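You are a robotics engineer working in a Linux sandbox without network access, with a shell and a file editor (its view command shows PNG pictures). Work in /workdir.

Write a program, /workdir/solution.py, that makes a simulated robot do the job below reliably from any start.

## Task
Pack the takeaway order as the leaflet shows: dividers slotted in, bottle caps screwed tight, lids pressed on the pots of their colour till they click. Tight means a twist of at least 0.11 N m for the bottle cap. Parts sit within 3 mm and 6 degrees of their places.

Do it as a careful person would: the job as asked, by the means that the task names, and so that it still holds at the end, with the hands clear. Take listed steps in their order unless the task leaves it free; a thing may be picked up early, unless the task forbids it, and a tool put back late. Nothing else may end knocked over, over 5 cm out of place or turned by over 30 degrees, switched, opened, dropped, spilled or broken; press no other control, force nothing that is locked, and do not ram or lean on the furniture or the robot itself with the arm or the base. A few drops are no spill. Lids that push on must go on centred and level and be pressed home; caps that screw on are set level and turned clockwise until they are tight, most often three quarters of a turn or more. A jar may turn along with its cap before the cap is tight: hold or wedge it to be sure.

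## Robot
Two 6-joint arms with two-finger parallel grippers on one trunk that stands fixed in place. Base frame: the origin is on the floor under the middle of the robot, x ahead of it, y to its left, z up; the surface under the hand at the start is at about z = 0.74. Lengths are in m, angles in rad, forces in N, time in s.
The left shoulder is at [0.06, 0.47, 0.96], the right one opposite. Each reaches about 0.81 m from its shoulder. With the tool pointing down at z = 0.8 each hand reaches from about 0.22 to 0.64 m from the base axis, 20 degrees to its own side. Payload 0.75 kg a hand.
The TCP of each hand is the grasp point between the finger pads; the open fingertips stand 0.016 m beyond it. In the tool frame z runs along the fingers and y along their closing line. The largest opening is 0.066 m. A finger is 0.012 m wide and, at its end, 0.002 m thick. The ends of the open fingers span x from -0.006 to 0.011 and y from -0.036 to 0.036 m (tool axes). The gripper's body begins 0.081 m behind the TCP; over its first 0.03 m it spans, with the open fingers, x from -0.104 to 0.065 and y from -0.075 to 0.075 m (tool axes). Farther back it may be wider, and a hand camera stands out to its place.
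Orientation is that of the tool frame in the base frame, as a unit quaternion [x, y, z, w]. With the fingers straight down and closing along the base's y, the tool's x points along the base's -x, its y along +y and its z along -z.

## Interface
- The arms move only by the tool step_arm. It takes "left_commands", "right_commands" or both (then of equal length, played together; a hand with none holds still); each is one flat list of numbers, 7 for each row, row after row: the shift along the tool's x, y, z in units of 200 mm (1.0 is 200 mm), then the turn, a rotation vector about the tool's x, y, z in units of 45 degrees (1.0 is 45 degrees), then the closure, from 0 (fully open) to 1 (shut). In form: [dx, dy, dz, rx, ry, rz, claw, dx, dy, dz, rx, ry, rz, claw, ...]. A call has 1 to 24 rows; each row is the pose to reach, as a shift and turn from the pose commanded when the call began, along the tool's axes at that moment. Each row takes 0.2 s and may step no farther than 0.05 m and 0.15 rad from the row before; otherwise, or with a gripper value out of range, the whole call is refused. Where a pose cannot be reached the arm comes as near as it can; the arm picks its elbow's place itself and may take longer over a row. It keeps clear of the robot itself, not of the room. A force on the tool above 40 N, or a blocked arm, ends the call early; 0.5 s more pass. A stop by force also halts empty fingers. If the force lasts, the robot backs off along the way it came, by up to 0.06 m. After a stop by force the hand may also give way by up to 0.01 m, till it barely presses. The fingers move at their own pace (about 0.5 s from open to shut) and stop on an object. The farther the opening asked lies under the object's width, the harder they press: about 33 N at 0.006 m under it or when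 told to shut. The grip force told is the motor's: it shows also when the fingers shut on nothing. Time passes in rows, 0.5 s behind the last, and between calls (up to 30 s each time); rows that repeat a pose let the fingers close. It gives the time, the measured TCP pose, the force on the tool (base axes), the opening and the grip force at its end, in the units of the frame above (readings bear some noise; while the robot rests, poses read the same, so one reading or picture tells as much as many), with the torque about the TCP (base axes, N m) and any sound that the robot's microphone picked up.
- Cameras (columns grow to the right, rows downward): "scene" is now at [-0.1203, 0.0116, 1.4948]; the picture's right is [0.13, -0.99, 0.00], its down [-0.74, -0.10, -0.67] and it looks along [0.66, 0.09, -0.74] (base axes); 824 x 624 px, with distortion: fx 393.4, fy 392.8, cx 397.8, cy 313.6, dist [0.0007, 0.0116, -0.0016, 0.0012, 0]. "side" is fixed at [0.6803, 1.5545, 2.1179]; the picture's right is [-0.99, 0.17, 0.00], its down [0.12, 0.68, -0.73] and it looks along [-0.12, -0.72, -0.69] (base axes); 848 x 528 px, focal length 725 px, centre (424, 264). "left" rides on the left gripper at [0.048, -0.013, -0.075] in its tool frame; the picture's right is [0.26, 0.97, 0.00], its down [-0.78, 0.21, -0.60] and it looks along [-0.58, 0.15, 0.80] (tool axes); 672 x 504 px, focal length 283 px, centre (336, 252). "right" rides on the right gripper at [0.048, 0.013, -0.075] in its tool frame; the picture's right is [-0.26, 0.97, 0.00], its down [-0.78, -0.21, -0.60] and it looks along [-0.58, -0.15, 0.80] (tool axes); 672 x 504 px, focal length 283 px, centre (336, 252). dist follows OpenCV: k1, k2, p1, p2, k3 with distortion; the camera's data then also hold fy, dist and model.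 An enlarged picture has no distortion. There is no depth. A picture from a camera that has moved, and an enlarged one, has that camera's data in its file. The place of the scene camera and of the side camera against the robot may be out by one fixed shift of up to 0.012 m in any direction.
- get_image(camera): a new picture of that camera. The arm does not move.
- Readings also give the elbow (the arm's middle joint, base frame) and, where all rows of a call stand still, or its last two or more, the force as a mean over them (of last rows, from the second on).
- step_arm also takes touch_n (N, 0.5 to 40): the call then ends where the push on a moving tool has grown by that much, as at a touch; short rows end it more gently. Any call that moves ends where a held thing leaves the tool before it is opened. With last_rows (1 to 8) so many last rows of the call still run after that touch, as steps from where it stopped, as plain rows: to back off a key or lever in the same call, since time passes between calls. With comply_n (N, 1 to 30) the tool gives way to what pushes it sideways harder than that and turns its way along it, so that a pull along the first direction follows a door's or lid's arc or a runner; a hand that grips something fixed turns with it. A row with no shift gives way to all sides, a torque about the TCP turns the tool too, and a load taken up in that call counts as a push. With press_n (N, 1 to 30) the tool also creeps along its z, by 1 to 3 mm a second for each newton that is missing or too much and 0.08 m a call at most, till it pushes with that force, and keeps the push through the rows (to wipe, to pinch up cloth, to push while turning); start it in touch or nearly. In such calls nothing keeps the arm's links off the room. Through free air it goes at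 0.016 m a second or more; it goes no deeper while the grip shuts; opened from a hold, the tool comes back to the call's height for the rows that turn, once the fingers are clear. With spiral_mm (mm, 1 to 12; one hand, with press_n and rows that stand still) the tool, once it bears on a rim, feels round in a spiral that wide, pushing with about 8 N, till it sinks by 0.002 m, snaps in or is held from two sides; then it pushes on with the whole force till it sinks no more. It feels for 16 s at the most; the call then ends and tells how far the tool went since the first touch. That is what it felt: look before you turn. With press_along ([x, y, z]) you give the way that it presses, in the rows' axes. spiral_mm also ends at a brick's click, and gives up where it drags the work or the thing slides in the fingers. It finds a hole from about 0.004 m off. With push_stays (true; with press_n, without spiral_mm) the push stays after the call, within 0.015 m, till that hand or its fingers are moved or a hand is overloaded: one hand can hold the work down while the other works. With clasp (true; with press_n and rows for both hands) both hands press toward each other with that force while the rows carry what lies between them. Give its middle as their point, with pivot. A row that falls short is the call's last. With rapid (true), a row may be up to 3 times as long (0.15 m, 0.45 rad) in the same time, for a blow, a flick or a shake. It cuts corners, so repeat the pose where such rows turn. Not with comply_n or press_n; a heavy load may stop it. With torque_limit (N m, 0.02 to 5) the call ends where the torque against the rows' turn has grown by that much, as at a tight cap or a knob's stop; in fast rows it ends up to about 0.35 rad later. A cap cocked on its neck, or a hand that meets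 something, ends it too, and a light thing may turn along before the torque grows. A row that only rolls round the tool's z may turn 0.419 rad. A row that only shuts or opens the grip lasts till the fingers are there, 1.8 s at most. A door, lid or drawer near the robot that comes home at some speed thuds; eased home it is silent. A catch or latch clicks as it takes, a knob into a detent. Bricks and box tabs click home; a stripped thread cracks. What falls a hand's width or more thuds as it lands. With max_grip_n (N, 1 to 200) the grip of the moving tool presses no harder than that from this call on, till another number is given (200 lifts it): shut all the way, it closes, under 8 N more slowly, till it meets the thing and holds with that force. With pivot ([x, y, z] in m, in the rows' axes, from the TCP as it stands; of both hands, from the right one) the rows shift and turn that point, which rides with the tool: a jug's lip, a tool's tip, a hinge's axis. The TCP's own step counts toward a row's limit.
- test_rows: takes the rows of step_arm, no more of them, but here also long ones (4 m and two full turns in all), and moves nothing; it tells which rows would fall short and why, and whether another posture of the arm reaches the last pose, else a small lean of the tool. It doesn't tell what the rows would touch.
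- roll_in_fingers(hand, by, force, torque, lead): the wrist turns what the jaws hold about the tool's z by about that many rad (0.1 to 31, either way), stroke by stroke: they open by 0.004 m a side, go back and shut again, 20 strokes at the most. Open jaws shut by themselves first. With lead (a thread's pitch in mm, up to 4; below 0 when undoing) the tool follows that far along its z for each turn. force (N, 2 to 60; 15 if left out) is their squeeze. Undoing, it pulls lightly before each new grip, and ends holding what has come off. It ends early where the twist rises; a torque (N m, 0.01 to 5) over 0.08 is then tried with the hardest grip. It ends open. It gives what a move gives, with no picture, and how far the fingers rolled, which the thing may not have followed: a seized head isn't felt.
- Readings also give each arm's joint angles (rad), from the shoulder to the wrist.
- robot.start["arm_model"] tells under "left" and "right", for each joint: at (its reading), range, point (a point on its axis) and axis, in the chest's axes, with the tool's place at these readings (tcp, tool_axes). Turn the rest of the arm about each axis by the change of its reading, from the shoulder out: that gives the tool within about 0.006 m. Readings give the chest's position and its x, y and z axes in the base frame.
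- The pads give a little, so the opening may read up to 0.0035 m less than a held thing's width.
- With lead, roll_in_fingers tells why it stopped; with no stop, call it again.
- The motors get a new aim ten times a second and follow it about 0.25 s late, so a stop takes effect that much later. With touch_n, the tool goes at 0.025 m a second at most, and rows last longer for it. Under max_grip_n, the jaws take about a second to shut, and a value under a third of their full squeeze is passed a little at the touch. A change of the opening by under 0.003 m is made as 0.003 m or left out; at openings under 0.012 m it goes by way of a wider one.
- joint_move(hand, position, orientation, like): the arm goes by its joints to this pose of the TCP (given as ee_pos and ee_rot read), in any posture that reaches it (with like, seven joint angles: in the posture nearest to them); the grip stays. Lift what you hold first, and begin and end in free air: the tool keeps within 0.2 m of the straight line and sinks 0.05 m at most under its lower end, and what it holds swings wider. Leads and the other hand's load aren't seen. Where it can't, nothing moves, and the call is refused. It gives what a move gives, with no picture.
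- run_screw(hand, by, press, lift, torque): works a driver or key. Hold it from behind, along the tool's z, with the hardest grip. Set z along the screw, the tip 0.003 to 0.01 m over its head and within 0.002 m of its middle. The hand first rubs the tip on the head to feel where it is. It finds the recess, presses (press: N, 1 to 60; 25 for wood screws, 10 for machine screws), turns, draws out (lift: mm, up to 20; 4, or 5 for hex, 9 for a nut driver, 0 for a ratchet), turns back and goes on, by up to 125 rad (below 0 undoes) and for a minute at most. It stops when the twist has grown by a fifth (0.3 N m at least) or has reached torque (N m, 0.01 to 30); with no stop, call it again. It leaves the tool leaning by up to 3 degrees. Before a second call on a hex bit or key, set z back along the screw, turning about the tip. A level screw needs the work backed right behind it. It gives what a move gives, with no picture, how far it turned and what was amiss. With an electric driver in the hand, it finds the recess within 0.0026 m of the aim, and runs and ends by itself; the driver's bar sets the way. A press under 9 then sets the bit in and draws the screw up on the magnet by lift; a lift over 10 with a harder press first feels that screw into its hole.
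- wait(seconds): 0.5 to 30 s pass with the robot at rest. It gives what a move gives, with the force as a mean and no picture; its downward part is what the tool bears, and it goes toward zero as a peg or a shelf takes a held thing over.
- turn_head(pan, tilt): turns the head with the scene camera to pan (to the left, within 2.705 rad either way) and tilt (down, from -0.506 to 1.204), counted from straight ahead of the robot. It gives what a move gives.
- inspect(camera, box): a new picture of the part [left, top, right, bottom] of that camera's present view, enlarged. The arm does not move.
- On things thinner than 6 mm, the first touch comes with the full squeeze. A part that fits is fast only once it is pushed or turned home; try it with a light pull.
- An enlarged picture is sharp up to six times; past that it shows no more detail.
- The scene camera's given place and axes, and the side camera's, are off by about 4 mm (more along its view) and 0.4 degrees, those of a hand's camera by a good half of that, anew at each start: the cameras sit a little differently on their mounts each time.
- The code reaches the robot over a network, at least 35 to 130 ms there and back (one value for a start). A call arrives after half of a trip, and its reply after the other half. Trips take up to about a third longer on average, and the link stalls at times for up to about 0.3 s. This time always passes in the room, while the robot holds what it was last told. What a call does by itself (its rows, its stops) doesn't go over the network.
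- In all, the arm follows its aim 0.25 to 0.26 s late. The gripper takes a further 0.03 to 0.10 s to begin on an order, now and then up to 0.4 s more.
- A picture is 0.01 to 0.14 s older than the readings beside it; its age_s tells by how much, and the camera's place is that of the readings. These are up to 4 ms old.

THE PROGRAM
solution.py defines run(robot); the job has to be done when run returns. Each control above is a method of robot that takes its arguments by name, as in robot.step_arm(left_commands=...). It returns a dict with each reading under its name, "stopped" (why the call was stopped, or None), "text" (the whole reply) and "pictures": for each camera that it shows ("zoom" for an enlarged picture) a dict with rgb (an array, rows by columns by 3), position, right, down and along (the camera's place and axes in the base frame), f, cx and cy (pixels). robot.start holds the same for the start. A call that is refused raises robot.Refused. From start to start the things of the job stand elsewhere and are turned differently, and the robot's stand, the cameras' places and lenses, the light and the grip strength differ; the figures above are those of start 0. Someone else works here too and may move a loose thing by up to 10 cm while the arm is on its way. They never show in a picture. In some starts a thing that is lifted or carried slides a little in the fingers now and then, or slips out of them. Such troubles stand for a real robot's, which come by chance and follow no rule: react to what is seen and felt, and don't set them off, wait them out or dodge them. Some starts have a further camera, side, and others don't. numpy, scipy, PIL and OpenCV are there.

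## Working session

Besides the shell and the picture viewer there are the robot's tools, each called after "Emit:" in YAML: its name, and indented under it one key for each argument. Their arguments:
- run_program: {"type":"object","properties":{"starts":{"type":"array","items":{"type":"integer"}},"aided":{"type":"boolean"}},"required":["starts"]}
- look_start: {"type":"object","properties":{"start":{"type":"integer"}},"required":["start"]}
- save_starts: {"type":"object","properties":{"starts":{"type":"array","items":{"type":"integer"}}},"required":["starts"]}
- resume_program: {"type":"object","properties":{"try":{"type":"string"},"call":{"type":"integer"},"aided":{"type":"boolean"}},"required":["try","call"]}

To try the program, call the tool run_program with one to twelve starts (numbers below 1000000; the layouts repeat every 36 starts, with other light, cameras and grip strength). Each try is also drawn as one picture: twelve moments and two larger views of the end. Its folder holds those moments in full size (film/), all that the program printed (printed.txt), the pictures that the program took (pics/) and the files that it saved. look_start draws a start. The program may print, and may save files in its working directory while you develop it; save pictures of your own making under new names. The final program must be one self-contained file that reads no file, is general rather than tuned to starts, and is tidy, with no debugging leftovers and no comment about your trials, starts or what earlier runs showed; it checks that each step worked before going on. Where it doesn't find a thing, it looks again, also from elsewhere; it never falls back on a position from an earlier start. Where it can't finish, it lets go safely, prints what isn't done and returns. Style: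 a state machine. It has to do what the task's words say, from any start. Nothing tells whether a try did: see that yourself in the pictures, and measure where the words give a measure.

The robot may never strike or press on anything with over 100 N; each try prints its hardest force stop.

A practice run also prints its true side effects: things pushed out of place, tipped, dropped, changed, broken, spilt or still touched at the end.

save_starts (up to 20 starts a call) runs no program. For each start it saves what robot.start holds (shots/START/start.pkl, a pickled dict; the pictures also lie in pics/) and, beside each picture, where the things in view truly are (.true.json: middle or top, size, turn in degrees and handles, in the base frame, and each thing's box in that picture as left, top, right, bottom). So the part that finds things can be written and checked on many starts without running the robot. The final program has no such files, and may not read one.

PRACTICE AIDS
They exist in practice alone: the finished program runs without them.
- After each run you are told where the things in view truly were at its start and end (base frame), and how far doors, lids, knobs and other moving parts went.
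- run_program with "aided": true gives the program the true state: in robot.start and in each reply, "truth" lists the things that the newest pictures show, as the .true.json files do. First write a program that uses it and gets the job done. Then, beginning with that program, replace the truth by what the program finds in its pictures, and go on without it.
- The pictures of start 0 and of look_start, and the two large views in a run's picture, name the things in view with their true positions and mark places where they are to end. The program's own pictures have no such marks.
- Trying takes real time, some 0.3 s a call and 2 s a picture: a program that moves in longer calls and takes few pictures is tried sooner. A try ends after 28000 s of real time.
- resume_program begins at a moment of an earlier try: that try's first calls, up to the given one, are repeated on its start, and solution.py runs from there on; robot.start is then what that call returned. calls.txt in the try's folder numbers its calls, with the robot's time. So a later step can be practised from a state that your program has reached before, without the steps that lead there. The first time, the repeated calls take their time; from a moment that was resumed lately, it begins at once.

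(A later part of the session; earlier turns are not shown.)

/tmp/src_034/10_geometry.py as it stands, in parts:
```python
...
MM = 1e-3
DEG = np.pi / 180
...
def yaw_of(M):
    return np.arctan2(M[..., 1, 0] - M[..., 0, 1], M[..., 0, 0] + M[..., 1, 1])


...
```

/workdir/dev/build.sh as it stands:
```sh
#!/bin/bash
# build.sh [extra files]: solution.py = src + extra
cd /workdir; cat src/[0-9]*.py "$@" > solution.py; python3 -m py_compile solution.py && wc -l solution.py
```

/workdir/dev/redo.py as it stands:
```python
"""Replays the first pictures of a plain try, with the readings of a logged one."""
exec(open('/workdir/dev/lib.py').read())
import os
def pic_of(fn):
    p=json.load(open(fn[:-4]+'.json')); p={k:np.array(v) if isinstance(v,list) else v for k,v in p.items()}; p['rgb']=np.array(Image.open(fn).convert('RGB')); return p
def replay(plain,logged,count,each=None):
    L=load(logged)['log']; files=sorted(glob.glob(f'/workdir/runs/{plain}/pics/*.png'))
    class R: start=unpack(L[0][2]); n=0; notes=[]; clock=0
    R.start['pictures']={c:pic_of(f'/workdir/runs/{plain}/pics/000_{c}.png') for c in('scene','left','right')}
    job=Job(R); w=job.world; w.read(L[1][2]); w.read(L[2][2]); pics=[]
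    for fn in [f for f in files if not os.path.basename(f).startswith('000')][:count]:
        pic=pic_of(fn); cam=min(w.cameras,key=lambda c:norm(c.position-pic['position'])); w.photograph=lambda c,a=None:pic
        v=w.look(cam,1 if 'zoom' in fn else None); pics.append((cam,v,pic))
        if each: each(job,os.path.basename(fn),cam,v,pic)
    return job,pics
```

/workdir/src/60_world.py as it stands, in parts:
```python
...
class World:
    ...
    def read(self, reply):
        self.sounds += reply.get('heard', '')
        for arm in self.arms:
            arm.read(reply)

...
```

```bash
cd /workdir && cat src/30_vision.py src/20_shapes.py
```

```text
# ------------------------------------------------------------------------------------------------------ vision

class View:
    """A picture, with its colours scaled so that the table is a neutral grey of 128."""

    def __init__(self, picture, grey):
        self.f, self.centre = picture['f'], np.array([picture['cx'], picture['cy']])
        self.size = np.array(picture['rgb'].shape[1::-1])
        self.rgb = cv2.GaussianBlur(picture['rgb'].astype(np.float32), (0, 0), 0.7) * np.float32(128 / grey)
        self.channels = {}

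    def project(self, X):
        return self.centre + self.f * X[..., :2] / np.maximum(X[..., 2:], 1e-3)

    def contains(self, pixels, border=3):
        return np.all((pixels > border) & (pixels < self.size - border), -1)

    def look_up(self, image, X):
        """An image's values where points in the camera's frame show; zero for those out of view."""
        pixels = self.project(X)
        x, y = np.moveaxis(np.clip(pixels, 0, self.size - 1).astype(int), -1, 0)
        return image[y, x] * (self.contains(pixels, 0) & (X[..., 2] > 0.01))

    def channel(self, which):
        if which not in self.channels:
            r, g, b = cv2.split(self.rgb)
            self.channels[which] = {LIGHT: lambda: (r + g + b) / 3, DARK: lambda: (r + g + b) / -3,
                                    WARM: lambda: 1.5 * r - 0.5 * b, BLUE: lambda: b - r,
                                    RED: lambda: r - g - np.abs(g - b), GREEN: lambda: 1.5 * (g - r),
                                    YELLOW: lambda: 1.5 * np.minimum(r, g) - 0.5 * r - b,
                                    ANY: lambda: self.rgb}[which]()
        return self.channels[which]

    def shows(self, colour, scale):
        """Where the picture has a colour; `scale` is roughly how many pixels a metre covers."""
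        rgb = cv2.GaussianBlur(self.rgb, (0, 0), 4 * MM * scale) if colour == 'toast' else self.rgb
        r, g, b = cv2.split(rgb / (rgb.max(2, keepdims=True) + 10))
        light, blue = rgb.max(2), b - r > 0.3
        from_blue = cv2.distanceTransform(np.uint8(~blue), cv2.DIST_L2, 3) / scale
        if colour == 'rack':
            return cv2.distanceTransform(np.uint8(from_blue < 0.022), cv2.DIST_L2, 3) / scale > 0.02
        return {'blue': blue,
                'table': (np.abs(r - g) < 0.05) & (np.abs(g - b) < 0.05) & (light > 90) & (light < 150),
                'bottle': blue | (from_blue < 0.06) & (light > 140) & (np.abs(r - b) < 0.3),
                'red': (r - g > 0.42) & (np.abs(g - b) < 0.22),
                'yellow': (g - b > 0.42) & (r > g),
                'green': (g - r > 0.1) & (g - b > 0.15),
                'board': (light > 140) & (r - b > 0.02) & (r - b < 0.3),
                'card': (r - g > 0.1) & (r - g < 0.5) & (g - b > 0.1) & (g - b < 0.45),
                'toast': (((r - g > 0.06) & (light > 115) | (r - b > 0.05) & (light > 190))
                          & (r - g < 0.5) & (g - b < 0.14)),
                'paper': light > 165}[colour]

    def covered(self, bodies, margin):
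        """The pixels that some bodies, each with its pose in the camera's frame, take up."""
        mask = np.zeros(self.size[::-1], np.uint8)
        for body, M in bodies:
            for part in body.parts:
                seen = clip_to_front(carry(M, part))
                if len(seen):
                    outline = cv2.convexHull(np.clip(self.project(seen), -3e4, 3e4).astype(np.int32))
                    cv2.fillConvexPoly(mask, outline, 1)
        return cv2.dilate(mask, np.ones((2 * margin + 1,) * 2, np.uint8)) > 0

    def slopes(self, channel, pixels, normals, reach):
        """Offsets along the normals, and how steeply the channel rises there."""
        s = np.arange(-np.ceil(reach) - 1, np.ceil(reach) + 1.01, 0.5)
        across = normals[:, None, ::-1] * [1, -1]
        spots = pixels[:, None] + s[:, None] * normals[:, None]
        profile = sum(sample(self.channel(channel), spots + k * across) for k in (-1.2, 0, 1.2)) / 3
        slope = profile[:, 2:] - profile[:, :-2]
        return s[1:-1], norm(slope, axis=2) / 1.7 if channel == ANY else slope

    def edge_maps(self, channel, low, high, slack):
        """For each of eight directions, how well an edge shows within `slack` pixels, in a part of the picture."""
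        part = self.channel(channel)[low[1]:high[1], low[0]:high[0]]
        gx, gy = cv2.Sobel(part, -1, 1, 0) / 8, cv2.Sobel(part, -1, 0, 1) / 8
        disc = cv2.getStructuringElement(cv2.MORPH_ELLIPSE, (2 * slack + 1,) * 2)
        maps = []
        for a in np.arange(8) * np.pi / 4:
            c, s = np.float32(np.cos(a)), np.float32(np.sin(a))
            along, across = c * gx + s * gy, s * gx - c * gy
            if channel == ANY:
                along, across = norm(along, axis=2) / 1.7, norm(across, axis=2) / 1.7
            strength = np.clip((along - np.abs(across) - 1.5) / 8, 0, 1)
            maps.append(cv2.blur(cv2.dilate(strength, disc), (slack | 1,) * 2))
        return np.array(maps)


def clip_to_front(X, near=15 * MM):
    """Points that span the part of a convex set that lies in front of a camera."""
    front, back = X[X[:, 2] >= near], X[X[:, 2] < near]
    a, b = front[:, None], back[None]
    cuts = a + (b - a) * (near - a[..., 2:]) / (b[..., 2:] - a[..., 2:])
    return np.concatenate([front, cuts.reshape(-1, 3)])


def sample(image, pixels):
    spots = (pixels - 0.5).astype(np.float32)
    return cv2.remap(image, spots[..., 0], spots[..., 1], cv2.INTER_LINEAR, borderMode=cv2.BORDER_REPLICATE)


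def outline_samples(view, M, points, bands):
    """Edge samples on the outline that a convex set of points has, seen from the camera."""
    seen = carry(M, points)
    if seen[:, 2].min() < 5 * MM:
        return np.zeros((0, 10))
    pixels = view.project(seen)
    order = cv2.convexHull(pixels.astype(np.float32), returnPoints=False)[:, 0]
    order = np.r_[order, order[0]]
    run = np.r_[0, np.cumsum(norm(np.diff(pixels[order], axis=0), axis=1))]
    count = int(np.clip(min(run[-1] / 3, norm(np.diff(points[order], axis=0), axis=1).sum() / (2 * MM)), 24, 130))
    at = (np.arange(count) + 0.5) * run[-1] / count
    k = np.searchsorted(run, at) - 1
    a, b = points[order[k]], points[order[k + 1]]
    X = a + ((at - run[k]) / (run[k + 1] - run[k]))[:, None] * (b - a)
    rows = np.c_[X, (b - a) / norm(b - a, axis=1)[:, None], points.mean(0) - X, np.full(count, -1)]
    for low, high, channel in bands:
        rows[(X[:, 2] >= low * MM) & (X[:, 2] <= high * MM), 9] = channel
    return rows[rows[:, 9] >= 0]


def visible_samples(view, shape, M, screens):
    """The edge samples of a shape that should show in a view, when its pose in the camera's frame is M."""
    rows = [outline_samples(view, M, points, bands) for points, bands in shape.outlines]
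    rows = np.concatenate(rows + ([] if shape.edges is None else [shape.edges]))
    seen = carry(M, rows[:, :3])
    keep = (seen[:, 2] > 20 * MM) & view.contains(view.project(seen))
    keep[keep] = ~shape.body.hides(inv(M)[:3, 3], rows[keep, :3])
    for body, to_body, blends, neighbour in screens:
        if keep.any():
            to_body = to_body if neighbour is None else neighbour @ inv(M)
            keep[keep] = ~body.hides(to_body[:3, 3], carry(to_body, seen[keep]), blends[rows[keep, 9].astype(int)])
    return rows[keep]


class Edges:
    """The edge samples of a rigid group of shapes, each given with its place in the group and its screens."""

    def __init__(self, view, group, M):
        rows = []
        for shape, place, screens in group:
            own = visible_samples(view, shape, M @ place, screens)
            R = place[:3, :3].T
            rows.append(np.c_[carry(place, own[:, :3]), own[:, 3:6] @ R, own[:, 6:9] @ R, own[:, 9]])
        rows = np.concatenate(rows)
        seen = carry(M, rows[:, :3])
        self.points, self.channels, self.pixels = rows[:, :3], rows[:, 9].astype(int), view.project(seen)
        lens = np.zeros((len(rows), 2, 3))
        lens[:, 0, 0] = lens[:, 1, 1] = view.f
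        lens[:, :, 2] = view.centre - self.pixels
        moves = lens @ M[:3, :3] / seen[:, 2, None, None]
        self.flow = np.concatenate([moves, np.cross(self.points[:, None], moves)], 2)
        tangent, inward = (np.einsum('nij,nj->ni', moves, rows[:, k:k + 3]) for k in (3, 6))
        normals = tangent[:, ::-1] * [1, -1] / (norm(tangent, axis=1)[:, None] + 1e-9)
        self.normals = normals * np.where((normals * inward).sum(1) < 0, -1, 1)[:, None]
        self.rates = np.einsum('ni,nij->nj', self.normals, self.flow)

    def __len__(self):
        return len(self.points)

    def spread(self, cov):
        """How many pixels the samples may be off, for a given covariance of the pose."""
        return np.sqrt(np.percentile(np.einsum('nij,jk,nik->n', self.flow, cov, self.flow), 80))

    def dim(self, view):
        """Which samples lie in the dark, where an edge may well not show."""
        sides = self.pixels + np.array([-2, 2])[:, None, None] * self.normals
        return sample(view.channel(LIGHT), sides).max(0) < 70

    def offsets(self, view, reach):
        """How far along its normal each sample finds its edge in the picture; NaN where it finds none."""
        found = np.full(len(self), np.nan)
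        for channel in np.unique(self.channels):
            mine = np.flatnonzero(self.channels == channel)
            s, slope = view.slopes(channel, self.pixels[mine], self.normals[mine], reach)
            before, here, after = slope[:, :-2], slope[:, 1:-1], slope[:, 2:]
            peaks = (here >= before) & (here > after) & (here > 4)
            merit = peaks * np.sqrt(np.clip(here, 0, 40)) * np.exp(-0.7 * (s[1:-1] / reach) ** 2)
            best = np.arange(len(mine)), merit.argmax(1)
            a, b, c = before[best], here[best], after[best]
            fine = s[1:-1][best[1]] + 0.25 * (a - c) / np.minimum(a - 2 * b + c, -1e-6)
            found[mine] = np.where(peaks[best], fine, np.nan)
        return found


@dataclass
class Fit:
    twist: np.ndarray           # from the expected pose to the fitted one
    weight: np.ndarray          # information that the picture holds on the twist
    pull: np.ndarray            # weight times the twist that the picture alone would give
    expected: int               # edge samples that should show
    matched: int                # those of them that do
    surprise: float             # squared Mahalanobis length of the twist
    felt: bool = False          # whether the fingers tell that the thing is there

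    @property
    def share(self):
        return self.matched / max(self.expected, 1)

    @property
    def good(self):
        enough = 0.4 if self.felt and self.matched >= 50 else 0.55
        return self.share > enough and self.matched >= 12 and self.surprise < 30

    @property
    def merit(self):
        return self.matched / (self.expected + 10) - 0.004 * self.surprise

    @property
    def support(self):
        """What speaks for one of several poses far apart. Unlike the share, it doesn't favour those that are hidden."""
        return self.matched - 1.5 * (self.expected - self.matched) - 0.5 * self.surprise

    def beats(self, other, lead):
        return self.good and self.matched >= 30 and self.share > max(0.7, other.share + lead)

    def damped(self, floor):
        """Weight and pull, if the fit is trusted no further than the standard deviations of the floor."""
        damping = inv(np.eye(6) + self.weight * floor ** 2)
        return damping @ self.weight, damping @ self.pull

    def evidence(self, floor, cov):
        """The fit's log likelihood under some uncertainty of the expected pose, but for a constant."""
        weight, pull = self.damped(floor)
        spread = np.eye(6) + cov @ weight
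        return (pull @ np.linalg.solve(spread, cov @ pull) - np.linalg.slogdet(spread)[1]) / 2


def guess_twists(view, edges, M, cov, rng):
    """A few poses within the uncertainty at which the picture shows many of the shape's edges, and their slack."""
    spread = edges.spread(cov)
    slack = int(np.clip(spread / 4, 2, 7))
    pick = np.unique(np.linspace(0, len(edges) - 1, 150).astype(int))
    points, channels = edges.points[pick], edges.channels[pick]
    bins = np.round(np.arctan2(*edges.normals[pick].T[::-1]) / (np.pi / 4)).astype(int) % 8
    low = np.maximum(edges.pixels.min(0) - 4 * spread - 12, 0).astype(int)
    high = np.minimum(edges.pixels.max(0) + 4 * spread + 12, view.size).astype(int)
    maps = {c: view.edge_maps(c, low, high, slack) for c in np.unique(channels)}
    root, precision = np.linalg.cholesky(cov), inv(cov)

    def rate(twists):
        pixels = view.project(carry(M @ from_twist(twists), points))
        inside = np.all((pixels >= low) & (pixels < high), -1)
        x, y = np.moveaxis(np.clip(pixels - low, 0, high - low - 1).astype(int), -1, 0)
        total = sum((m[bins[channels == c], y[:, channels == c], x[:, channels == c]] * inside[:, channels == c]).sum(1)
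                    for c, m in maps.items())
        return total / len(pick) - 0.004 * np.einsum('ni,ij,nj->n', twists, precision, twists)

    twists = 1.3 * rng.standard_normal((int(np.clip(12 * spread ** 2, 200, 2500)), 6)) @ root.T
    for scale in (0.3, 0.12):
        best = twists[np.argsort(-rate(twists))[:25]]
        twists = np.r_[best, np.repeat(best, 16, 0) + scale * rng.standard_normal((400, 6)) @ root.T]
    guesses = []
    for twist in twists[np.argsort(-rate(twists))]:
        if all(np.abs(edges.rates @ (twist - other)).mean() > slack for other in guesses):
            guesses.append(twist)
        if len(guesses) == 3:
            break
    return guesses, slack


def refine(view, group, M, cov, twist, reach):
    """Robust least squares on the edges, with an unknown common bias of the edges as a seventh value."""
    prior = np.zeros((7, 7))
    prior[:6, :6], prior[6, 6] = inv(cov), 1 / 0.3 ** 2
    reaches = [r for r in (reach, reach / 2) if r > 2.2] + [2.0, 1.5]
    for reach in reaches:
        edges = Edges(view, group, M @ from_twist(twist))
        offsets = edges.offsets(view, reach)
        ok = np.isfinite(offsets)
        if ok.sum() < 8:
            return Fit(twist, np.zeros((6, 6)), np.zeros(6), len(edges), 0, 0.0)
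        J, offsets = np.c_[edges.rates, edges.channels != ANY][ok], offsets[ok]
        step = np.zeros(7)
        for scale in np.array([0.8, 0.5, 0.35, 0.3]) * reach:
            w = min(1, 50 / ok.sum()) / (0.3 * reach) ** 2 / (1 + ((offsets - J @ step) / scale) ** 2) ** 2
            H, g = J.T * w @ J, J.T * w @ offsets
            step = np.linalg.solve(H + prior, g - prior[:, :6] @ twist)
        start, twist = twist, to_twist(from_twist(twist) @ from_twist(step[:6]))
    share = H[:6, 6] / (H[6, 6] + prior[6, 6])
    weight = H[:6, :6] - np.outer(share, H[6, :6])
    ok[ok] = np.abs(offsets - J @ step) < 0.9
    pull, expected = g[:6] - share * g[6] + weight @ start, len(edges) - 0.6 * (edges.dim(view) & ~ok).sum()
    return Fit(twist, weight, pull, int(expected), int(ok.sum()), twist @ prior[:6, :6] @ twist)


def fit_group(view, group, M, cov, rng):
    """Fits a group near its expected pose M in the camera's frame. None if too little of it should show."""
    edges = Edges(view, group, M)
    if len(edges) < 16:
        return None
    if len(group) == 1 and group[0][0].round:
        cov = cov * np.outer(*[[1, 1, 1, 1, 1, 0]] * 2)
    cov = cov + np.diag([0.1 * MM] * 3 + [0.05 * DEG] * 3) ** 2
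    spread = edges.spread(cov)
    fits = [refine(view, group, M, cov, np.zeros(6), min(1 + 1.5 * spread, 8))]
    if spread > 1.2 and fits[0].share < (0.8 if spread < 6 else 0.92):
        guesses, slack = guess_twists(view, edges, M, cov, rng)
        fits += [refine(view, group, M, cov, guess, 1.5 * slack + 1) for guess in guesses]
    return max(fits, key=lambda fit: fit.merit)


def halo_of(corners, margin=10 * MM):
    """Points just outside the outline of some corners in the camera's frame, or of each in a stack of such sets."""
    ways = turn(2, np.arange(8) * np.pi / 4)[..., 0]
    outermost = (corners / np.maximum(corners[..., 2:], 1e-3) @ ways.T).argmax(-2)
    tips = np.take_along_axis(corners, outermost[..., None], -2) + margin * ways
    return np.concatenate([tips, (tips + np.roll(tips, 1, -2)) / 2], -2)


class Colours:
    """Tells how well the colours of a picture fit a thing, with what rides on it, at poses in the camera's frame."""

    def __init__(self, view, members, scale, covered):
        self.view, self.halo = view, members[0][0].halo
        corners = np.concatenate([carry(place, shape.body.corners) for shape, place in members])
        self.corners = corners[ConvexHull(corners).vertices]
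        coloured = members[:1] + [(shape, place) for shape, place in members[1:] if shape.colour != 'board']
        self.probes = np.concatenate([carry(place, shape.probes) for shape, place in coloured])
        shows = np.any([view.shows(colour, scale) for colour in {shape.colour for shape, _ in coloured}], 0)
        self.right, self.wrong = shows & ~covered, ~shows & ~covered
        if len(members) > 1 or self.halo is not None:
            self.wrong &= view.shows('table', scale)

    def shares(self, poses):
        """Of the probes that show the right colour and a wrong one, and of the halo that shows the right one."""
        probes = carry(poses, self.probes)
        halo = halo_of(carry(poses, self.corners)) if self.halo is None else carry(poses, self.halo)
        return [self.view.look_up(image, points).mean(-1)
                for image, points in ((self.right, probes), (self.wrong, probes), (self.right, halo))]

    def merit(self, poses, tolerance):
        """Positive where what speaks against a pose is within a share of what speaks for it."""
        right, wrong, spill = self.shares(poses)
        against = wrong + 0.6 * spill
        return np.where((right > 0.3) & (against < tolerance * right), (right - against) / (right + wrong + 0.2), 0)


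# ------------------------------------------------------------------------------------------------------ shapes
# A shape's origin is the middle of its foot, with z up and x along its length. Sizes are in millimetres.
# A visible edge names the colour channel that rises across it, towards its `inward` side.

LIGHT, WARM, BLUE, RED, YELLOW, GREEN, DARK, ANY = range(8)


def line(a, b, inward, channel, spacing=5.0):
    """Edge samples along a straight line, as rows of point, tangent, inward direction and channel."""
    a, b = np.array(a, float), np.array(b, float)
    count = max(2, int(norm(b - a) / spacing))
    t = (np.arange(count)[:, None] + 0.5) / count
    rest = np.r_[(b - a) / norm(b - a), inward, channel]
    return np.c_[(a + t * (b - a)) * MM, np.tile(rest, (count, 1))]


def circle(radius, height, outward, up, channel, count=40):
    """Edge samples round the z axis; the channel rises along the given mix of outward and up."""
    a = np.arange(count) * 2 * np.pi / count
    c, s, one = np.cos(a), np.sin(a), np.ones(count)
    return np.c_[radius * MM * c, radius * MM * s, height * MM * one, -s, c, 0 * one,
                 outward * c, outward * s, up * one, channel * one]


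def rounded_box(length, width, height, radius):
    steps = np.linspace(0, np.pi / 2, 4)
    ball = np.array([[np.cos(a) * np.cos(b), np.sin(a) * np.cos(b), np.sin(b)] for a in steps for b in steps])
    octant = np.unique((np.array([length, width, height]) / 2 - radius + radius * ball).round(6), axis=0)
    corners = np.concatenate([octant * signs for signs in itertools.product((1, -1), repeat=3)])
    return (corners + [0, 0, height / 2]) * MM


@dataclass(eq=False)
class Shape:
    body: Body
    colour: str
    outlines: tuple = ()        # convex point sets, each with (lowest z, highest z, channel) bands of its outline
    edges: np.ndarray = None
    round: bool = False
    probes: np.ndarray = None   # points that show the shape's colour from wherever they are seen
    halo: np.ndarray = None     # points beside it that don't
    vagueness: float = 1.0      # how much less than usual its edges are to be trusted
    lying: np.ndarray = None    # its pose when it has fallen over along x, from the spot on the table under its middle

    def __post_init__(self):
        self.size = self.body.high - self.body.low
        self.skin = skin(self.body.corners, max(10 * MM, self.body.radius / 10))
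        if self.probes is None:
            shell = skin(self.body.corners, self.body.radius / 2.2)
            inwards = self.body.middle - shell
            self.probes = shell + 3.5 * MM * inwards / norm(inwards, axis=1)[:, None]


def whole(channel):
    return ((-1000, 1000, channel),)


def on_its_side(radius, height, taper=0.0):
    return shift(z=radius * MM) @ pose(turn(1, np.pi / 2 - taper)) @ shift(z=-height / 2 * MM)


def turned_shape(profile, colour, channel, lying=None):
    return Shape(Body(rings(profile)), colour, ((rings(profile, 72), whole(channel)),), round=True, lying=lying)


def carrier_shape():
    x, y, z, wall, inner = 138, 66.5, 34, 3, 96
    parts, edges = [box((-x, x), (-y, y), (0, FLOOR / MM))], []
    for s in (1, -1):
        parts += [box((-x, x), (s * y, s * (y - wall)), (0, z)), box((s * x, s * (x - wall)), (-y, y), (0, z))]
        edges += [line((-x + 4, s * y, z), (x - 4, s * y, z), (0, -s, 0), WARM, 7),
                  line((-inner + 4, s * (y - wall), z), (inner - 4, s * (y - wall), z), (0, s, 0), WARM, 7),
                  line((s * x, -y + 4, z), (s * x, y - 4, z), (-s, 0, 0), WARM, 6),
                  line((s * (x - wall), -y + 6, z), (s * (x - wall), y - 6, z), (s, 0, 0), WARM, 6)]
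        for u in (1, -1):
            parts.append(box((s * inner, s * (inner + wall)), (u * 1.9, u * y), (0, z)))
            edges += [line((s * inner, u * 6, z), (s * inner, u * (y - 6), z), (s, 0, 0), WARM, 6),
                      line((s * (inner + wall), u * 6, z), (s * (inner + wall), u * (y - 6), z), (-s, 0, 0), WARM, 6)]
    return Shape(Body(*parts), 'card', (), np.concatenate(edges))


def divider_shape(half, foot, top_slots):
    """A plate whose lower part is `foot` long from the middle, with slots from above or else one from below."""
    h, t, slot, step = 38, 1.5, 1.9, 16
    ends = [-half, *np.add.outer(top_slots, [-3.5, 3.5]).ravel(), half]
    edges = []
    for y in (t, -t):
        edges += [line((a + 1, y, h), (b - 1, y, h), (0, -y, 0), LIGHT, 4) for a, b in zip(ends[::2], ends[1::2])]
        for u in (1, -1):
            edges += [line((u * half, y, step + 2), (u * half, y, h - 1), (1, 0, 0), ANY, 2.5),
                      line((u * foot, y, 4), (u * foot, y, step - 1), (1, 0, 0), ANY, 2.5),
                      line((u * 6, y, 0), (u * (foot - 4), y, 0), (0, 0, 1), ANY, 7)]
            edges += [line((x + u * slot, y, 21), (x + u * slot, y, 35), (1, 0, 0), ANY, 3.5) for x in top_slots]
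            if not top_slots:
                edges.append(line((u * slot, y, 3), (u * slot, y, 17), (1, 0, 0), ANY, 3.5))
    body = Body(box((-half, half), (-t, t), (step, h)), box((-foot, foot), (-t, t), (0, step + 1)))
    return Shape(body, 'board', (), np.concatenate(edges))


def bottle_shape():
    belly = [(24, 0.8), (26.4, 2), (27.1, 4.5), (27.1, 78), (26.5, 85), (25, 92), (22.1, 99), (17.2, 106.3)]
    neck = [(15, 108), (15, 119), (14.4, 120)]
    outlines = ((rings(belly, 72), ((-1, 26, LIGHT), (40, 75, BLUE), (79, 105, ANY))),
                (rings(neck, 72), ((110, 121, ANY),)))
    edges = np.concatenate([circle(27, 76, 0, -1, BLUE, 60), circle(12.1, 120, -1, 0, DARK)])
    return Shape(Body(rings([(24, 0)] + belly[2:4] + belly[5:]), rings([(15, 106), (15, 120)])),
                 'bottle', outlines, edges, round=True, lying=on_its_side(27.1, 120))


def toast_shape():
    core = np.concatenate([box((-56, 56), (-10.5, 10.5), (4, 76)), box((-52, 52), (-14.5, 14.5), (4, 76)),
                           box((-52, 52), (-10.5, 10.5), (0, 80))])
    return Shape(Body(core), 'toast', ((rounded_box(111.6, 28.6, 79.2, 4) + [0, 0, 0.6 * MM], whole(WARM)),))


def rack_shape():
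    base = box((-85, 85), (-55, 55), (0, 7))
    body = Body(base, box((-50, -40), (-52, 52), (0, 20)), box((40, 50), (-52, 52), (0, 20)))
    return Shape(body, 'rack', ((base, whole(BLUE)),), probes=box(range(-81, 82, 27), range(-51, 52, 17), [5]),
                 vagueness=3.0)


def leaflet_shape():
    half, foot, top = 208, (0, 5), (150, 266)
    edges = [line((-half, *foot), (half, *foot), (0, 1, 1), LIGHT, 7)]
    edges += [line((s * half, *foot), (s * half, 60, 109), (-s, 0, 0), LIGHT, 5) for s in (1, -1)]
    corners = np.array([(s * half, y, z) for s in (1, -1) for y, z in (foot, top, (195, 0), (0, 0))]) * MM
    across = np.linspace(5 - half, half - 5, 16)
    probes = np.concatenate([box(across, [y], [z]) for y, z in ((4, 12), (20, 40), (40, 75))])
    halo = np.concatenate([box(across, [-8], [0]), box((-half - 8, half + 8), (0, 10, 20, 30), [15])])
    return Shape(Body(corners), 'paper', (), np.concatenate(edges), probes=probes, halo=halo)


FLOOR = 3 * MM
SAUCES = {'red': RED, 'yellow': YELLOW, 'green': GREEN}
SHAPES = {
    'carrier': carrier_shape(),
    'leaflet': leaflet_shape(),
    'rack': rack_shape(),
    'long divider': divider_shape(99, 95.5, (-32.5, 32.5)),
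    'short divider': divider_shape(63, 63, ()),
    'toast': toast_shape(),
    'bottle': bottle_shape(),
    'cap': turned_shape([(17.4, 0), (18, 2.3), (18.1, 13), (17.4, 14.6)], 'blue', BLUE),
    **{c + ' pot': turned_shape([(23.3, 0.3), (26.15, 50), (25.7, 51.6)], c, ch, on_its_side(24.7, 51.6, 3.3 * DEG))
       for c, ch in SAUCES.items()},
    **{c + ' lid': turned_shape([(29.1, 0), (29.4, 8.5), (28.4, 9.9)], c, ch) for c, ch in SAUCES.items()},
}
# Colours against which an edge can't be told in each channel.
ALIKE = {LIGHT: ('bottle', 'toast', 'paper', 'board'), WARM: ('toast', 'paper', 'yellow', 'red'),
         BLUE: ('blue', 'rack'), RED: ('red',), YELLOW: ('yellow',), GREEN: ('green',), DARK: (),
         ANY: ('toast', 'paper', 'bottle')}
```

```bash
cd /workdir && export OMP_NUM_THREADS=1 OPENBLAS_NUM_THREADS=1 && dev/build.sh >/dev/null; ls runs | tail -12; cat dev/lib.py | head -50; cat > /tmp/t27.py <<'E'
exec(open('/workdir/dev/redo.py').read())
def each(job,fn,cam,v,pic):
    r=job.world.rack
    print(fn,cam.name,r.found,np.round(r.position/MM),round(yaw_of(r.pose)/DEG),[t.kind for t in job.world.things if not t.found])
replay('035_start27','037_start27',9,each)
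E
python3 /tmp/t27.py
```

```text
032_start116
033_start148
034_start146
034_start152
034_start165
034_start167
035_start26
035_start27
035_start28
035_start29
035_start30
037_start27
"""Loads the source modules into one namespace, plus drawing helpers."""
import re, glob, sys, pickle, json, time
from PIL import Image
for _f in sorted(glob.glob(__import__('os').environ.get('SRC','/workdir/src')+'/[0-9]*.py')): exec(compile(open(_f).read(),_f,'exec'))
np.set_printoptions(precision=4, suppress=True, linewidth=200)
def cam_of(pic):
    R=np.stack([pic['right'],pic['down'],pic['along']],1); u,_,v=np.linalg.svd(R)
    return pose(u@v,pic['position'])
def draw_edges(im,view,edges,k=1,col=None):
    off=edges.offsets(view,1.5) if len(edges) else []
    for p,o in zip(edges.pixels,off):
        c=col or ((0,255,0) if abs(o)<0.9 else (255,0,255))
        cv2.circle(im,(int((p[0]*k-.5)*16),int((p[1]*k-.5)*16)),int(11*max(1,k*0.7)),c,-1,cv2.LINE_AA,4)
    return im
def sheet(ims,fn='/tmp/a.png',Wd=2040):
    x=y=h=0; S=Image.new('RGB',(Wd,6000))
    for i in ims:
        if x+i.shape[1]>Wd: x=0;y+=h;h=0
        S.paste(Image.fromarray(i),(x,y)); x+=i.shape[1]+4; h=max(h,i.shape[0]+4)
    S=S.crop((0,0,Wd,y+h)); S.thumbnail((1500,1300),Image.LANCZOS); S.save(fn)
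def label(im,t,y=14,c=(255,255,0)):
    cv2.putText(im,str(t),(3,y),0,0.45,(0,0,0),3); cv2.putText(im,str(t),(3,y),0,0.45,c,1); return im
def plot(series,W=1000,H=230,title='',x=None):
    im=np.full((H,W,3),255,'u1'); lo=min(np.nanmin(s) for s in series); hi=max(np.nanmax(s) for s in series)+1e-9
    for k,s in enumerate(series):
        xs=np.arange(len(s)) if x is None else np.asarray(x); xs=(xs-xs.min())/(np.ptp(xs)+1e-9)
        p=np.c_[60+xs*(W-70),H-8-(np.asarray(s)-lo)/(hi-lo)*(H-16)].astype('i4'); c=[(200,0,0),(0,0,220),(0,150,0),(200,130,0)][k%4]
        if x is None: cv2.polylines(im,[p],False,c,1,cv2.LINE_AA)
        for u in p: cv2.circle(im,tuple(map(int,u)),2,c,-1)
    for t in np.linspace(lo,hi,5): cv2.putText(im,'%.3g'%t,(0,int(H-4-(t-lo)/(hi-lo)*(H-16))),0,0.4,(0,0,0))
    if x is not None: title+=' x %.3g..%.3g'%(np.min(x),np.max(x))
    cv2.putText(im,title,(70,14),0,0.45,(0,0,0)); return im
def unpack(r):
    r=dict(r)
    if r.get('pictures'): r['pictures']={k:{**p,'rgb':cv2.imdecode(np.frombuffer(p['rgb'],'u1'),1)} for k,p in r['pictures'].items()}
    return r
def load(run):
    import os
    return pickle.load(open(f'/workdir/runs/{run}/log.pkl','rb'))
def qread(r,name):
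    side=SIDES[name]; q=np.delete(r[name+'_joint angles'],2); _,_,tool,axes,points=link_poses(side,q); J=np.cross(axes,tool[:3,3]-points).T
    return q+J.T@np.linalg.solve(J@J.T+0.01*np.eye(3),r[name+'_ee_pos']-shoulder(side)-tool[:3,3])
KIND={'takeaway carrier':'carrier','ayran bottle':'bottle','relish pot':'red pot','mustard pot':'yellow pot','herb dip pot':'green pot','wrapped toast':'toast','bottle cap':'cap','red pot lid':'red lid','green pot lid':'green lid','yellow pot lid':'yellow lid'}
class Replay:
    """Feeds logged pictures to a World."""
    def __init__(s,run):
        s.L=load(run)['log']; s.start=unpack(s.L[0][2]); s.w=World(s); s.w.photograph=lambda c,a=None: s.pic; s.i=0
    def steps(s):
        for s.i,(m,k,r) in enumerate(s.L):
            if s.i==0: continue
004_zoom.png scene True [ 279. -332.  740.] -90 []
006_zoom.png scene True [ 278. -333.  740.] -90 []
007_zoom.png scene True [ 279. -333.  740.] -90 []
008_zoom.png scene True [ 279. -333.  740.] -90 []
009_left.png left True [ 276. -336.  740.] -90 []
010_right.png right True [ 277. -334.  740.] -90 []
012_zoom.png scene True [ 277. -334.  740.] -90 []
014_zoom.png left True [ 277. -336.  740.] -90 []
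015_zoom.png right True [ 277. -335.  740.] -90 []
```

```bash
cd /workdir && export OMP_NUM_THREADS=1 OPENBLAS_NUM_THREADS=1 && (python3 dev/surveys.py -a > /tmp/sa.txt 2>&1 & python3 dev/surveys.py -b > /tmp/sb.txt 2>&1; wait); cat /tmp/sa.txt /tmp/sb.txt | cut -c1-150
```

```text
  0  6.1s  |  |  |  |  | 
  2  5.9s ca |  |  |  |  | 
  4  5.5s  |  |  |  |  | 
  6  5.6s ca |  |  |  |  | 
  8  5.7s  |  |  |  |  | 
 10  5.3s  |  |  |  |  | 
 12  5.7s grl | grl | grl | grl |  | 
 14  6.0s  |  |  |  |  | 
 16  5.7s ca | ca | ca |  |  | 
  1  6.1s  |  |  |  |  | 
  3  6.2s ca | ca | ca |  |  | 
  5  5.6s  |  |  |  |  | 
  7  5.8s  |  |  |  |  | 
  9  6.1s ca,ca,ca | ca,ca | ca,ca |  |  | 
 11  5.6s  |  |  |  |  | 
 13  5.6s  |  |  |  |  | 
 15  5.5s  |  |  |  |  | 
 17  5.7s yep |  |  |  |  | 
```

```bash
cd /workdir && cat src/50_belief.py src/55_arm.py
```

```text
# ------------------------------------------------------------------------------------------------------ belief

def sigmas(across, up, tilt, yaw):
    """Standard deviations of a twist, from millimetres and degrees."""
    return np.array([across * MM, across * MM, up * MM, tilt * DEG, tilt * DEG, yaw * DEG])


def in_axes_of(M, sigma):
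    """Standard deviations along the axes of a pose, from those along the base's."""
    return np.sqrt(sigma.reshape(2, 3) ** 2 @ M[:3, :3] ** 2).ravel()


ON_TABLE = sigmas(7, 0.4, 0.3, 6)


class Filter:
    """Error-state Kalman filter over blocks of six values."""

    def __init__(self):
        self.cov = np.zeros((0, 0))
        self.blocks = []

    def add(self, block, sigma):
        block.span = slice(len(self.cov), len(self.cov) + 6)
        self.blocks.append(block)
        self.cov = np.pad(self.cov, (0, 6))
        self.loosen(block, sigma)

    def loosen(self, block, sigma, keep=1.0):
        """Adds uncertainty to a block, of which only the share `keep` is remembered."""
        self.cov[block.span] *= keep
        self.cov[:, block.span] *= keep
        self.cov[block.span, block.span] += np.diag(np.square(sigma))

    def update(self, A, weight, pull):
        cross = self.cov @ A.T
        gain = cross @ inv(np.eye(6) + weight @ A @ cross)
        self.cov -= gain @ weight @ cross.T
        self.cov = (self.cov + self.cov.T) / 2
        change = gain @ pull
        for block in self.blocks:
            block.nudge(change[block.span])


class JointError:
    """By how much an arm's joints truly stand beyond their readings."""

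    def __init__(self, belief, sigma):
        self.value = np.zeros(6)
        belief.add(self, sigma)

    def nudge(self, change):
        self.value = self.value + change


class Frame:
    """An uncertain pose, in the base frame or in that of a parent that carries it."""

    def __init__(self, belief, local, sigma, parent=None):
        self.belief, self.local, self.parent = belief, local, parent
        belief.add(self, sigma)

    def nudge(self, change):
        self.local = self.local @ from_twist(change)

    @property
    def pose(self):
        return self.local if self.parent is None else self.parent.pose @ self.local

    @property
    def position(self):
        return self.pose[:3, 3]

    def sensitivity(self):
        """How the filter's values move this frame, as twists in the base frame."""
        J = np.zeros((6, len(self.belief.cov))) if self.parent is None else self.parent.sensitivity()
        J[:, self.span] = adjoint(self.pose)
        return J

    def sensitivity_from(self, other):
        """How they move it against another frame, as twists in its own frame."""
        return adjoint(inv(self.pose)) @ (self.sensitivity() - (0 if other is None else other.sensitivity()))

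    def doubt(self, other):
        A = self.sensitivity_from(other)
        return A @ self.belief.cov @ A.T

    def attach(self, parent):
        """Hands the frame over to another parent without moving it."""
        A, cov = self.sensitivity_from(parent), self.belief.cov
        cov[self.span] = A @ cov
        cov[:, self.span] = cov @ A.T
        self.local, self.parent = (self.pose if parent is None else inv(parent.pose) @ self.pose), parent

    def reset(self, parent, local, sigma):
        self.parent, self.local = parent, local
        self.belief.loosen(self, sigma, 0.0)

    def loosen(self, sigma):
        self.belief.loosen(self, sigma)

    @property
    def carried_by(self):
        return self.parent.carried_by if isinstance(self.parent, Frame) else self.parent


class Thing(Frame):
    def __init__(self, belief, kind):
        super().__init__(belief, np.eye(4), sigmas(1, 1, 1, 1))
        self.kind, self.shape = kind, SHAPES[kind]
        self.found = False          # whether its pose on its parent can be trusted
        self.upset = False          # whether it has ever been lost, so that it may have fallen over
        self.slot = None            # its place in the carrier, once it is there
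        self.origin = None          # its parent and its pose on that before it was last picked up
        self.steady = False         # whether it has been seen since the hand that holds it last moved
        self.fit = None             # how it showed in the latest picture that should have shown it

    @property
    def known(self):
        return self.found and (not isinstance(self.parent, Thing) or self.parent.known)

    @property
    def fast(self):
        """Whether it is a cap or a lid that has become one with the thing below."""
        return self.slot is not None and self.slot.fast

    @property
    def lies(self):
        return self.shape.lying is not None and fallen(self.pose)

    @property
    def rests(self):
        """The ways in which it may rest on the table."""
        return [np.eye(4)] + [self.shape.lying] * (self.upset and self.shape.lying is not None)

    def region(self, scale):
        """Points round it, for an enlarged picture."""
        return carry(self.pose, scale * self.shape.body.corners)

    def put_on_table(self, M):
        """Takes it to rest on the table, at about a pose."""
        if fallen(M) and self.shape.lying is not None:
            M = upright([*carry(M, self.shape.body.middle)[:2], TABLE], np.arctan2(M[1, 2], M[0, 2])) @ self.shape.lying
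        else:
            M = upright([*M[:2, 3], TABLE], yaw_of(M))
        self.reset(None, M, in_axes_of(M, ON_TABLE))

    @property
    def root(self):
        return self.parent.root if isinstance(self.parent, Thing) else self

    def rides_on(self, other):
        return self.parent is other or isinstance(self.parent, Thing) and self.parent.rides_on(other)


class Camera(Frame):
    def __init__(self, belief, name, local, sigma, parent=None):
        super().__init__(belief, local, sigma, parent)
        self.name = name
        self.lens = self.grey = None


# --------------------------------------------------------------------------------------------------------- arm

JOINT_BIAS = np.array([0.7, 0.35, 0.5, 2.3, 2.0, 2.5]) * DEG
JOINT_DRIFT = np.array([0.07, 0.1, 0.12, 0.18, 0.18, 0.15]) * DEG
FRICTION = np.array([2.3, 14.0, 5.5, 3.4, 3.3, 2.5]) * 1e-3     # by how much each joint trails its command, rad
MOST_TRIM = np.array([4, 10, 12, 10, 12, 10]) * 1e-3            # that short moves may add to the commands, rad
STIFFNESS = np.array([200, 300, 250, 50, 50, 15.0])             # N m per rad


class Trouble(Exception):
    """A step didn't work out."""


def blend(a, b, t):
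    """The pose at share t of the way from a to b, with the wrist's centre going straight."""
    R = a[:3, :3] @ Rotation.from_rotvec(t * to_twist(inv(a) @ b)[3:]).as_matrix()
    wrist = (1 - t) * carry(a, [0, 0, -HAND]) + t * carry(b, [0, 0, -HAND])
    return pose(R, wrist + HAND * R[:, 2])


def length_in_rows(a, b, stride, swing):
    x = to_twist(inv(a) @ b)
    return max(norm(x[:3]) / stride, norm(x[3:]) / swing)


def resample(path, stride, swing, ease=False):
    """Evenly timed poses along a path, without its first one."""
    run = np.r_[0, np.cumsum([length_in_rows(a, b, stride, swing) + 1e-6 for a, b in zip(path, path[1:])])]
    if ease:
        t = np.linspace(0, 1, int(np.ceil(1.5 * run[-1])) + 2)[1:]
        marks = run[-1] * t * t * (3 - 2 * t)
    else:
        marks = np.concatenate([np.linspace(a, b, int(np.ceil(b - a)) + 1)[1:] for a, b in zip(run, run[1:])])
    legs = np.clip(np.searchsorted(run, marks - 1e-9) - 1, 0, len(path) - 2)
    return [blend(path[k], path[k + 1], (m - run[k]) / (run[k + 1] - run[k])) for k, m in zip(legs, marks)]


class Arm:
    """One arm: where it truly is, and moves that make up for the friction in its joints."""

    def __init__(self, world, name):
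        self.world, self.name, self.side = world, name, SIDES[name]
        self.base = Frame(world.belief, pose(p=shoulder(self.side)), sigmas(6, 2, 0.12, 0.05))
        self.bias = JointError(world.belief, JOINT_BIAS)
        self.drift = JointError(world.belief, JOINT_DRIFT)
        mount = from_twist(np.array(CAMERA_MOUNTS[name]))
        self.camera = Camera(world.belief, name, mount, sigmas(3, 4, 0.3, 0.3), self)
        self.palm = Body(*PALM, carry(mount, LENS_HOUSING))
        self.reading = None
        self.lag = np.zeros(6)          # command minus reading
        self.trim = np.zeros(6)         # what short moves have added to the command since the last long one
        self.claw = 0.0
        self.held = None

    def read(self, reply):
        q = np.delete(reply[self.name + '_joint angles'], 2)
        _, _, tool, axes, points = link_poses(self.side, q)
        J = np.cross(axes, tool[:3, 3] - points).T
        missing = reply[self.name + '_ee_pos'] - shoulder(self.side) - tool[:3, 3]
        q = q + J.T @ np.linalg.solve(J @ J.T + 0.01 * np.eye(3), missing)
        if self.reading is not None:
            way = norm((q - self.reading) * [1, 1, 1, 0.6, 0.6, 0.4])
            keep = np.exp(-way / 1.2) if way > 2e-3 else 1.0
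            self.drift.value = self.drift.value * keep
            self.world.belief.loosen(self.drift, JOINT_DRIFT * np.sqrt(1 - keep ** 2), keep)
        if self.held:
            self.held.steady = False
        self.reading = q
        self.opening = reply[self.name + '_grip_width']
        self.force = np.array(reply[self.name + '_contact_force'])
        self.torque = np.array(reply[self.name + '_ft_torque'])

    @property
    def error(self):
        return self.bias.value + self.drift.value

    @property
    def pose(self):
        return self.pose_at(self.reading)

    @property
    def grips(self):
        """Whether the fingers still stand as far apart as the held thing is wide."""
        return self.opening > max(0.6 * self.held.shape.size[1] - 4 * MM, 0.5 * MM)

    def pose_at(self, reading):
        return self.base.pose @ forward(self.side, reading + self.error)

    def sensitivity(self):
        _, _, _, axes, points = link_poses(self.side, self.reading + self.error)
        J = self.base.sensitivity()
        J[:, self.bias.span] = J[:, self.drift.span] = adjoint(self.base.pose) @ np.c_[np.cross(points, axes), axes].T
        return J

    def finger(self, s):
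        return self.pose @ shift(y=s * self.opening / 2)

    def bodies(self):
        upper, forearm, tool = self.base.pose @ link_poses(self.side, self.reading + self.error)[:3]
        return [(FINGER_BODIES[1], self.finger(1)), (FINGER_BODIES[-1], self.finger(-1)), (self.palm, tool),
                (FOREARM_BODY, forearm), (UPPER_ARM_BODY, upper)]

    def joints_for(self, tools):
        return inverse(self.side, inv(self.base.pose) @ tools) - self.error

    def reaches(self, tools, margin=0.0):
        q = self.joints_for(tools)
        return np.all((q >= JOINT_LOW + margin) & (q <= JOINT_HIGH - margin), -1)

    def send(self, commands, **options):
        """Plays commanded poses, given as they would read, in one call."""
        start = inv(forward(self.side, self.reading + self.lag))
        rows = [np.r_[to_twist(start @ c) / np.repeat([0.2, np.pi / 4], 3), self.claw] for c in commands]
        reply = self.world.robot.step_arm(**{self.name + '_commands': np.ravel(rows).tolist()}, **options)
        self.world.read(reply)
        return reply

    def follow(self, joints, **options):
        """Takes the joints through these readings. Each is led by as much as it trails in its direction.

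        A stretched arm goes slowly, since its friction reads as a large force.
        """
        last, lag, commands = self.reading, self.lag, [forward(self.side, self.reading + self.lag)]
        marks = []
        for q in joints:
            way = np.sign(q - last) * (np.abs(q - last) > 6e-4)
            lag, last = np.where(way == 0, lag, way * FRICTION), np.where(way == 0, last, q)
            stride = np.interp(q[2], [0.62, 0.8], [0.015, 0.046])
            steps = resample([commands[-1], forward(self.side, last + lag)], stride, 0.14)
            commands += steps
            marks += [way] * len(steps)
        for k in range(0, len(marks), 24):
            before, part = self.reading, commands[k + 1:k + 25]
            reply = self.send(part, **options)
            self.note_lag(part[-1], self.reading - before, marks[k:k + 24], reply['stopped'])
            if reply['stopped']:
                break
        return reply

    def note_lag(self, command, moved, ways, stopped):
        """A joint that has just turned trails by its friction. What else it lacks after a long move is sag.

        After a short one it may as well be chance or an obstacle, so only a little of it is made up for.
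        """
        way = np.zeros(6)
        for step in ways:
            way = np.where(step == 0, way, step)
        lag, trust = wrap(inverse(self.side, command) - self.reading), np.abs(moved).max() / 0.15
        sag = np.clip(trust, 0.4, 1) * (way != 0) * (lag - way * FRICTION)
        if stopped:
            self.lag, self.trim = np.zeros(6), np.zeros(6)
        elif trust >= 1:
            self.lag, self.trim = lag - sag, np.zeros(6)
        else:
            trim = np.clip(self.trim + sag, -MOST_TRIM, MOST_TRIM)
            self.lag, self.trim = lag - (trim - self.trim), trim

    def wrist_fix(self, frame, goal):
        """Joint readings at which the wrist alone has put a frame in the tool above a goal, and turned like it."""
        M = self.pose @ frame
        axes, points = link_poses(self.side, self.reading + self.error)[3:]
        rates = np.c_[np.cross(axes, M[:3, 3] - self.base.position - points)[:, :2], axes[:, 2]]
        miss = np.r_[(goal - M)[:2, 3], wrap(yaw_of(goal) - yaw_of(M))]
        return self.reading + np.r_[0, 0, 0, np.linalg.solve(rates[3:].T, miss)]

    def slacken(self, lag):
        """Takes the command back to so far from the readings, so that the arm stops pushing."""
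        self.send(resample([forward(self.side, self.reading + x) for x in (self.lag, lag)], 0.008, 0.14))
        self.lag = lag

    def relax(self):
        self.lag, self.trim = self.lag + self.trim, np.zeros(6)
        self.slacken(np.zeros(6))

    def set_opening(self, opening):
        self.claw = float(np.clip(1 - opening / OPENING, 0, 1))

    def grip(self, opening, **options):
        self.set_opening(opening)
        return self.send([forward(self.side, self.reading + self.lag)], **options)


class Push:
    """A frame in an arm's tool that bears straight down on something, at whatever height it rests."""

    def __init__(self, arm, frame):
        self.arm, self.frame = arm, frame
        self.force = 0.0
        self.friction = FRICTION * np.sign(self.give(arm.reading).round(5))
        self.trim = np.zeros(6)

    def give(self, q):
        """By how much the joints yield to each newton."""
        _, _, tool, axes, points = link_poses(self.arm.side, q)
        return -np.cross(axes, (tool @ self.frame)[:3, 3] - points)[:, 2] / STIFFNESS

    def joints(self, goals):
        height = (self.arm.pose @ self.frame)[2, 3]
        return self.arm.joints_for(shift(z=height - goals[0][2, 3]) @ goals @ inv(self.frame))

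    def step(self, goals, force, **options):
        """Takes the frame from over the first goal through the others, and makes up for how far it was pushed aside."""
        arm, joints = self.arm, self.joints(goals)
        commands = [forward(arm.side, arm.reading + arm.lag)]
        for last, q in zip(joints, joints[1:]):
            self.friction = np.where(np.abs(q - last) > 1e-3, np.sign(q - last) * FRICTION, self.friction)
            commands.append(forward(arm.side, q + self.friction + force * self.give(q) + self.trim))
        reply = arm.send(resample(commands, 0.008, 0.14), **options)
        if reply['stopped']:
            self.force, arm.lag, self.trim = 0.0, np.zeros(6), np.zeros(6)
            self.friction = FRICTION * np.sign(self.give(arm.reading).round(5))
        else:
            self.force, arm.lag = force, wrap(inverse(arm.side, commands[-1]) - arm.reading)
            self.trim += 0.6 * (self.joints(goals[-1:])[0] - arm.reading) * [1, 1, 1, 1, 1, 0]
        return reply

    def build(self, goal, force):
        while self.force < force:
            if self.step(np.array([goal, goal]), min(self.force + 7, force))['stopped']:
                raise Trouble('the hand has met something hard')
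```

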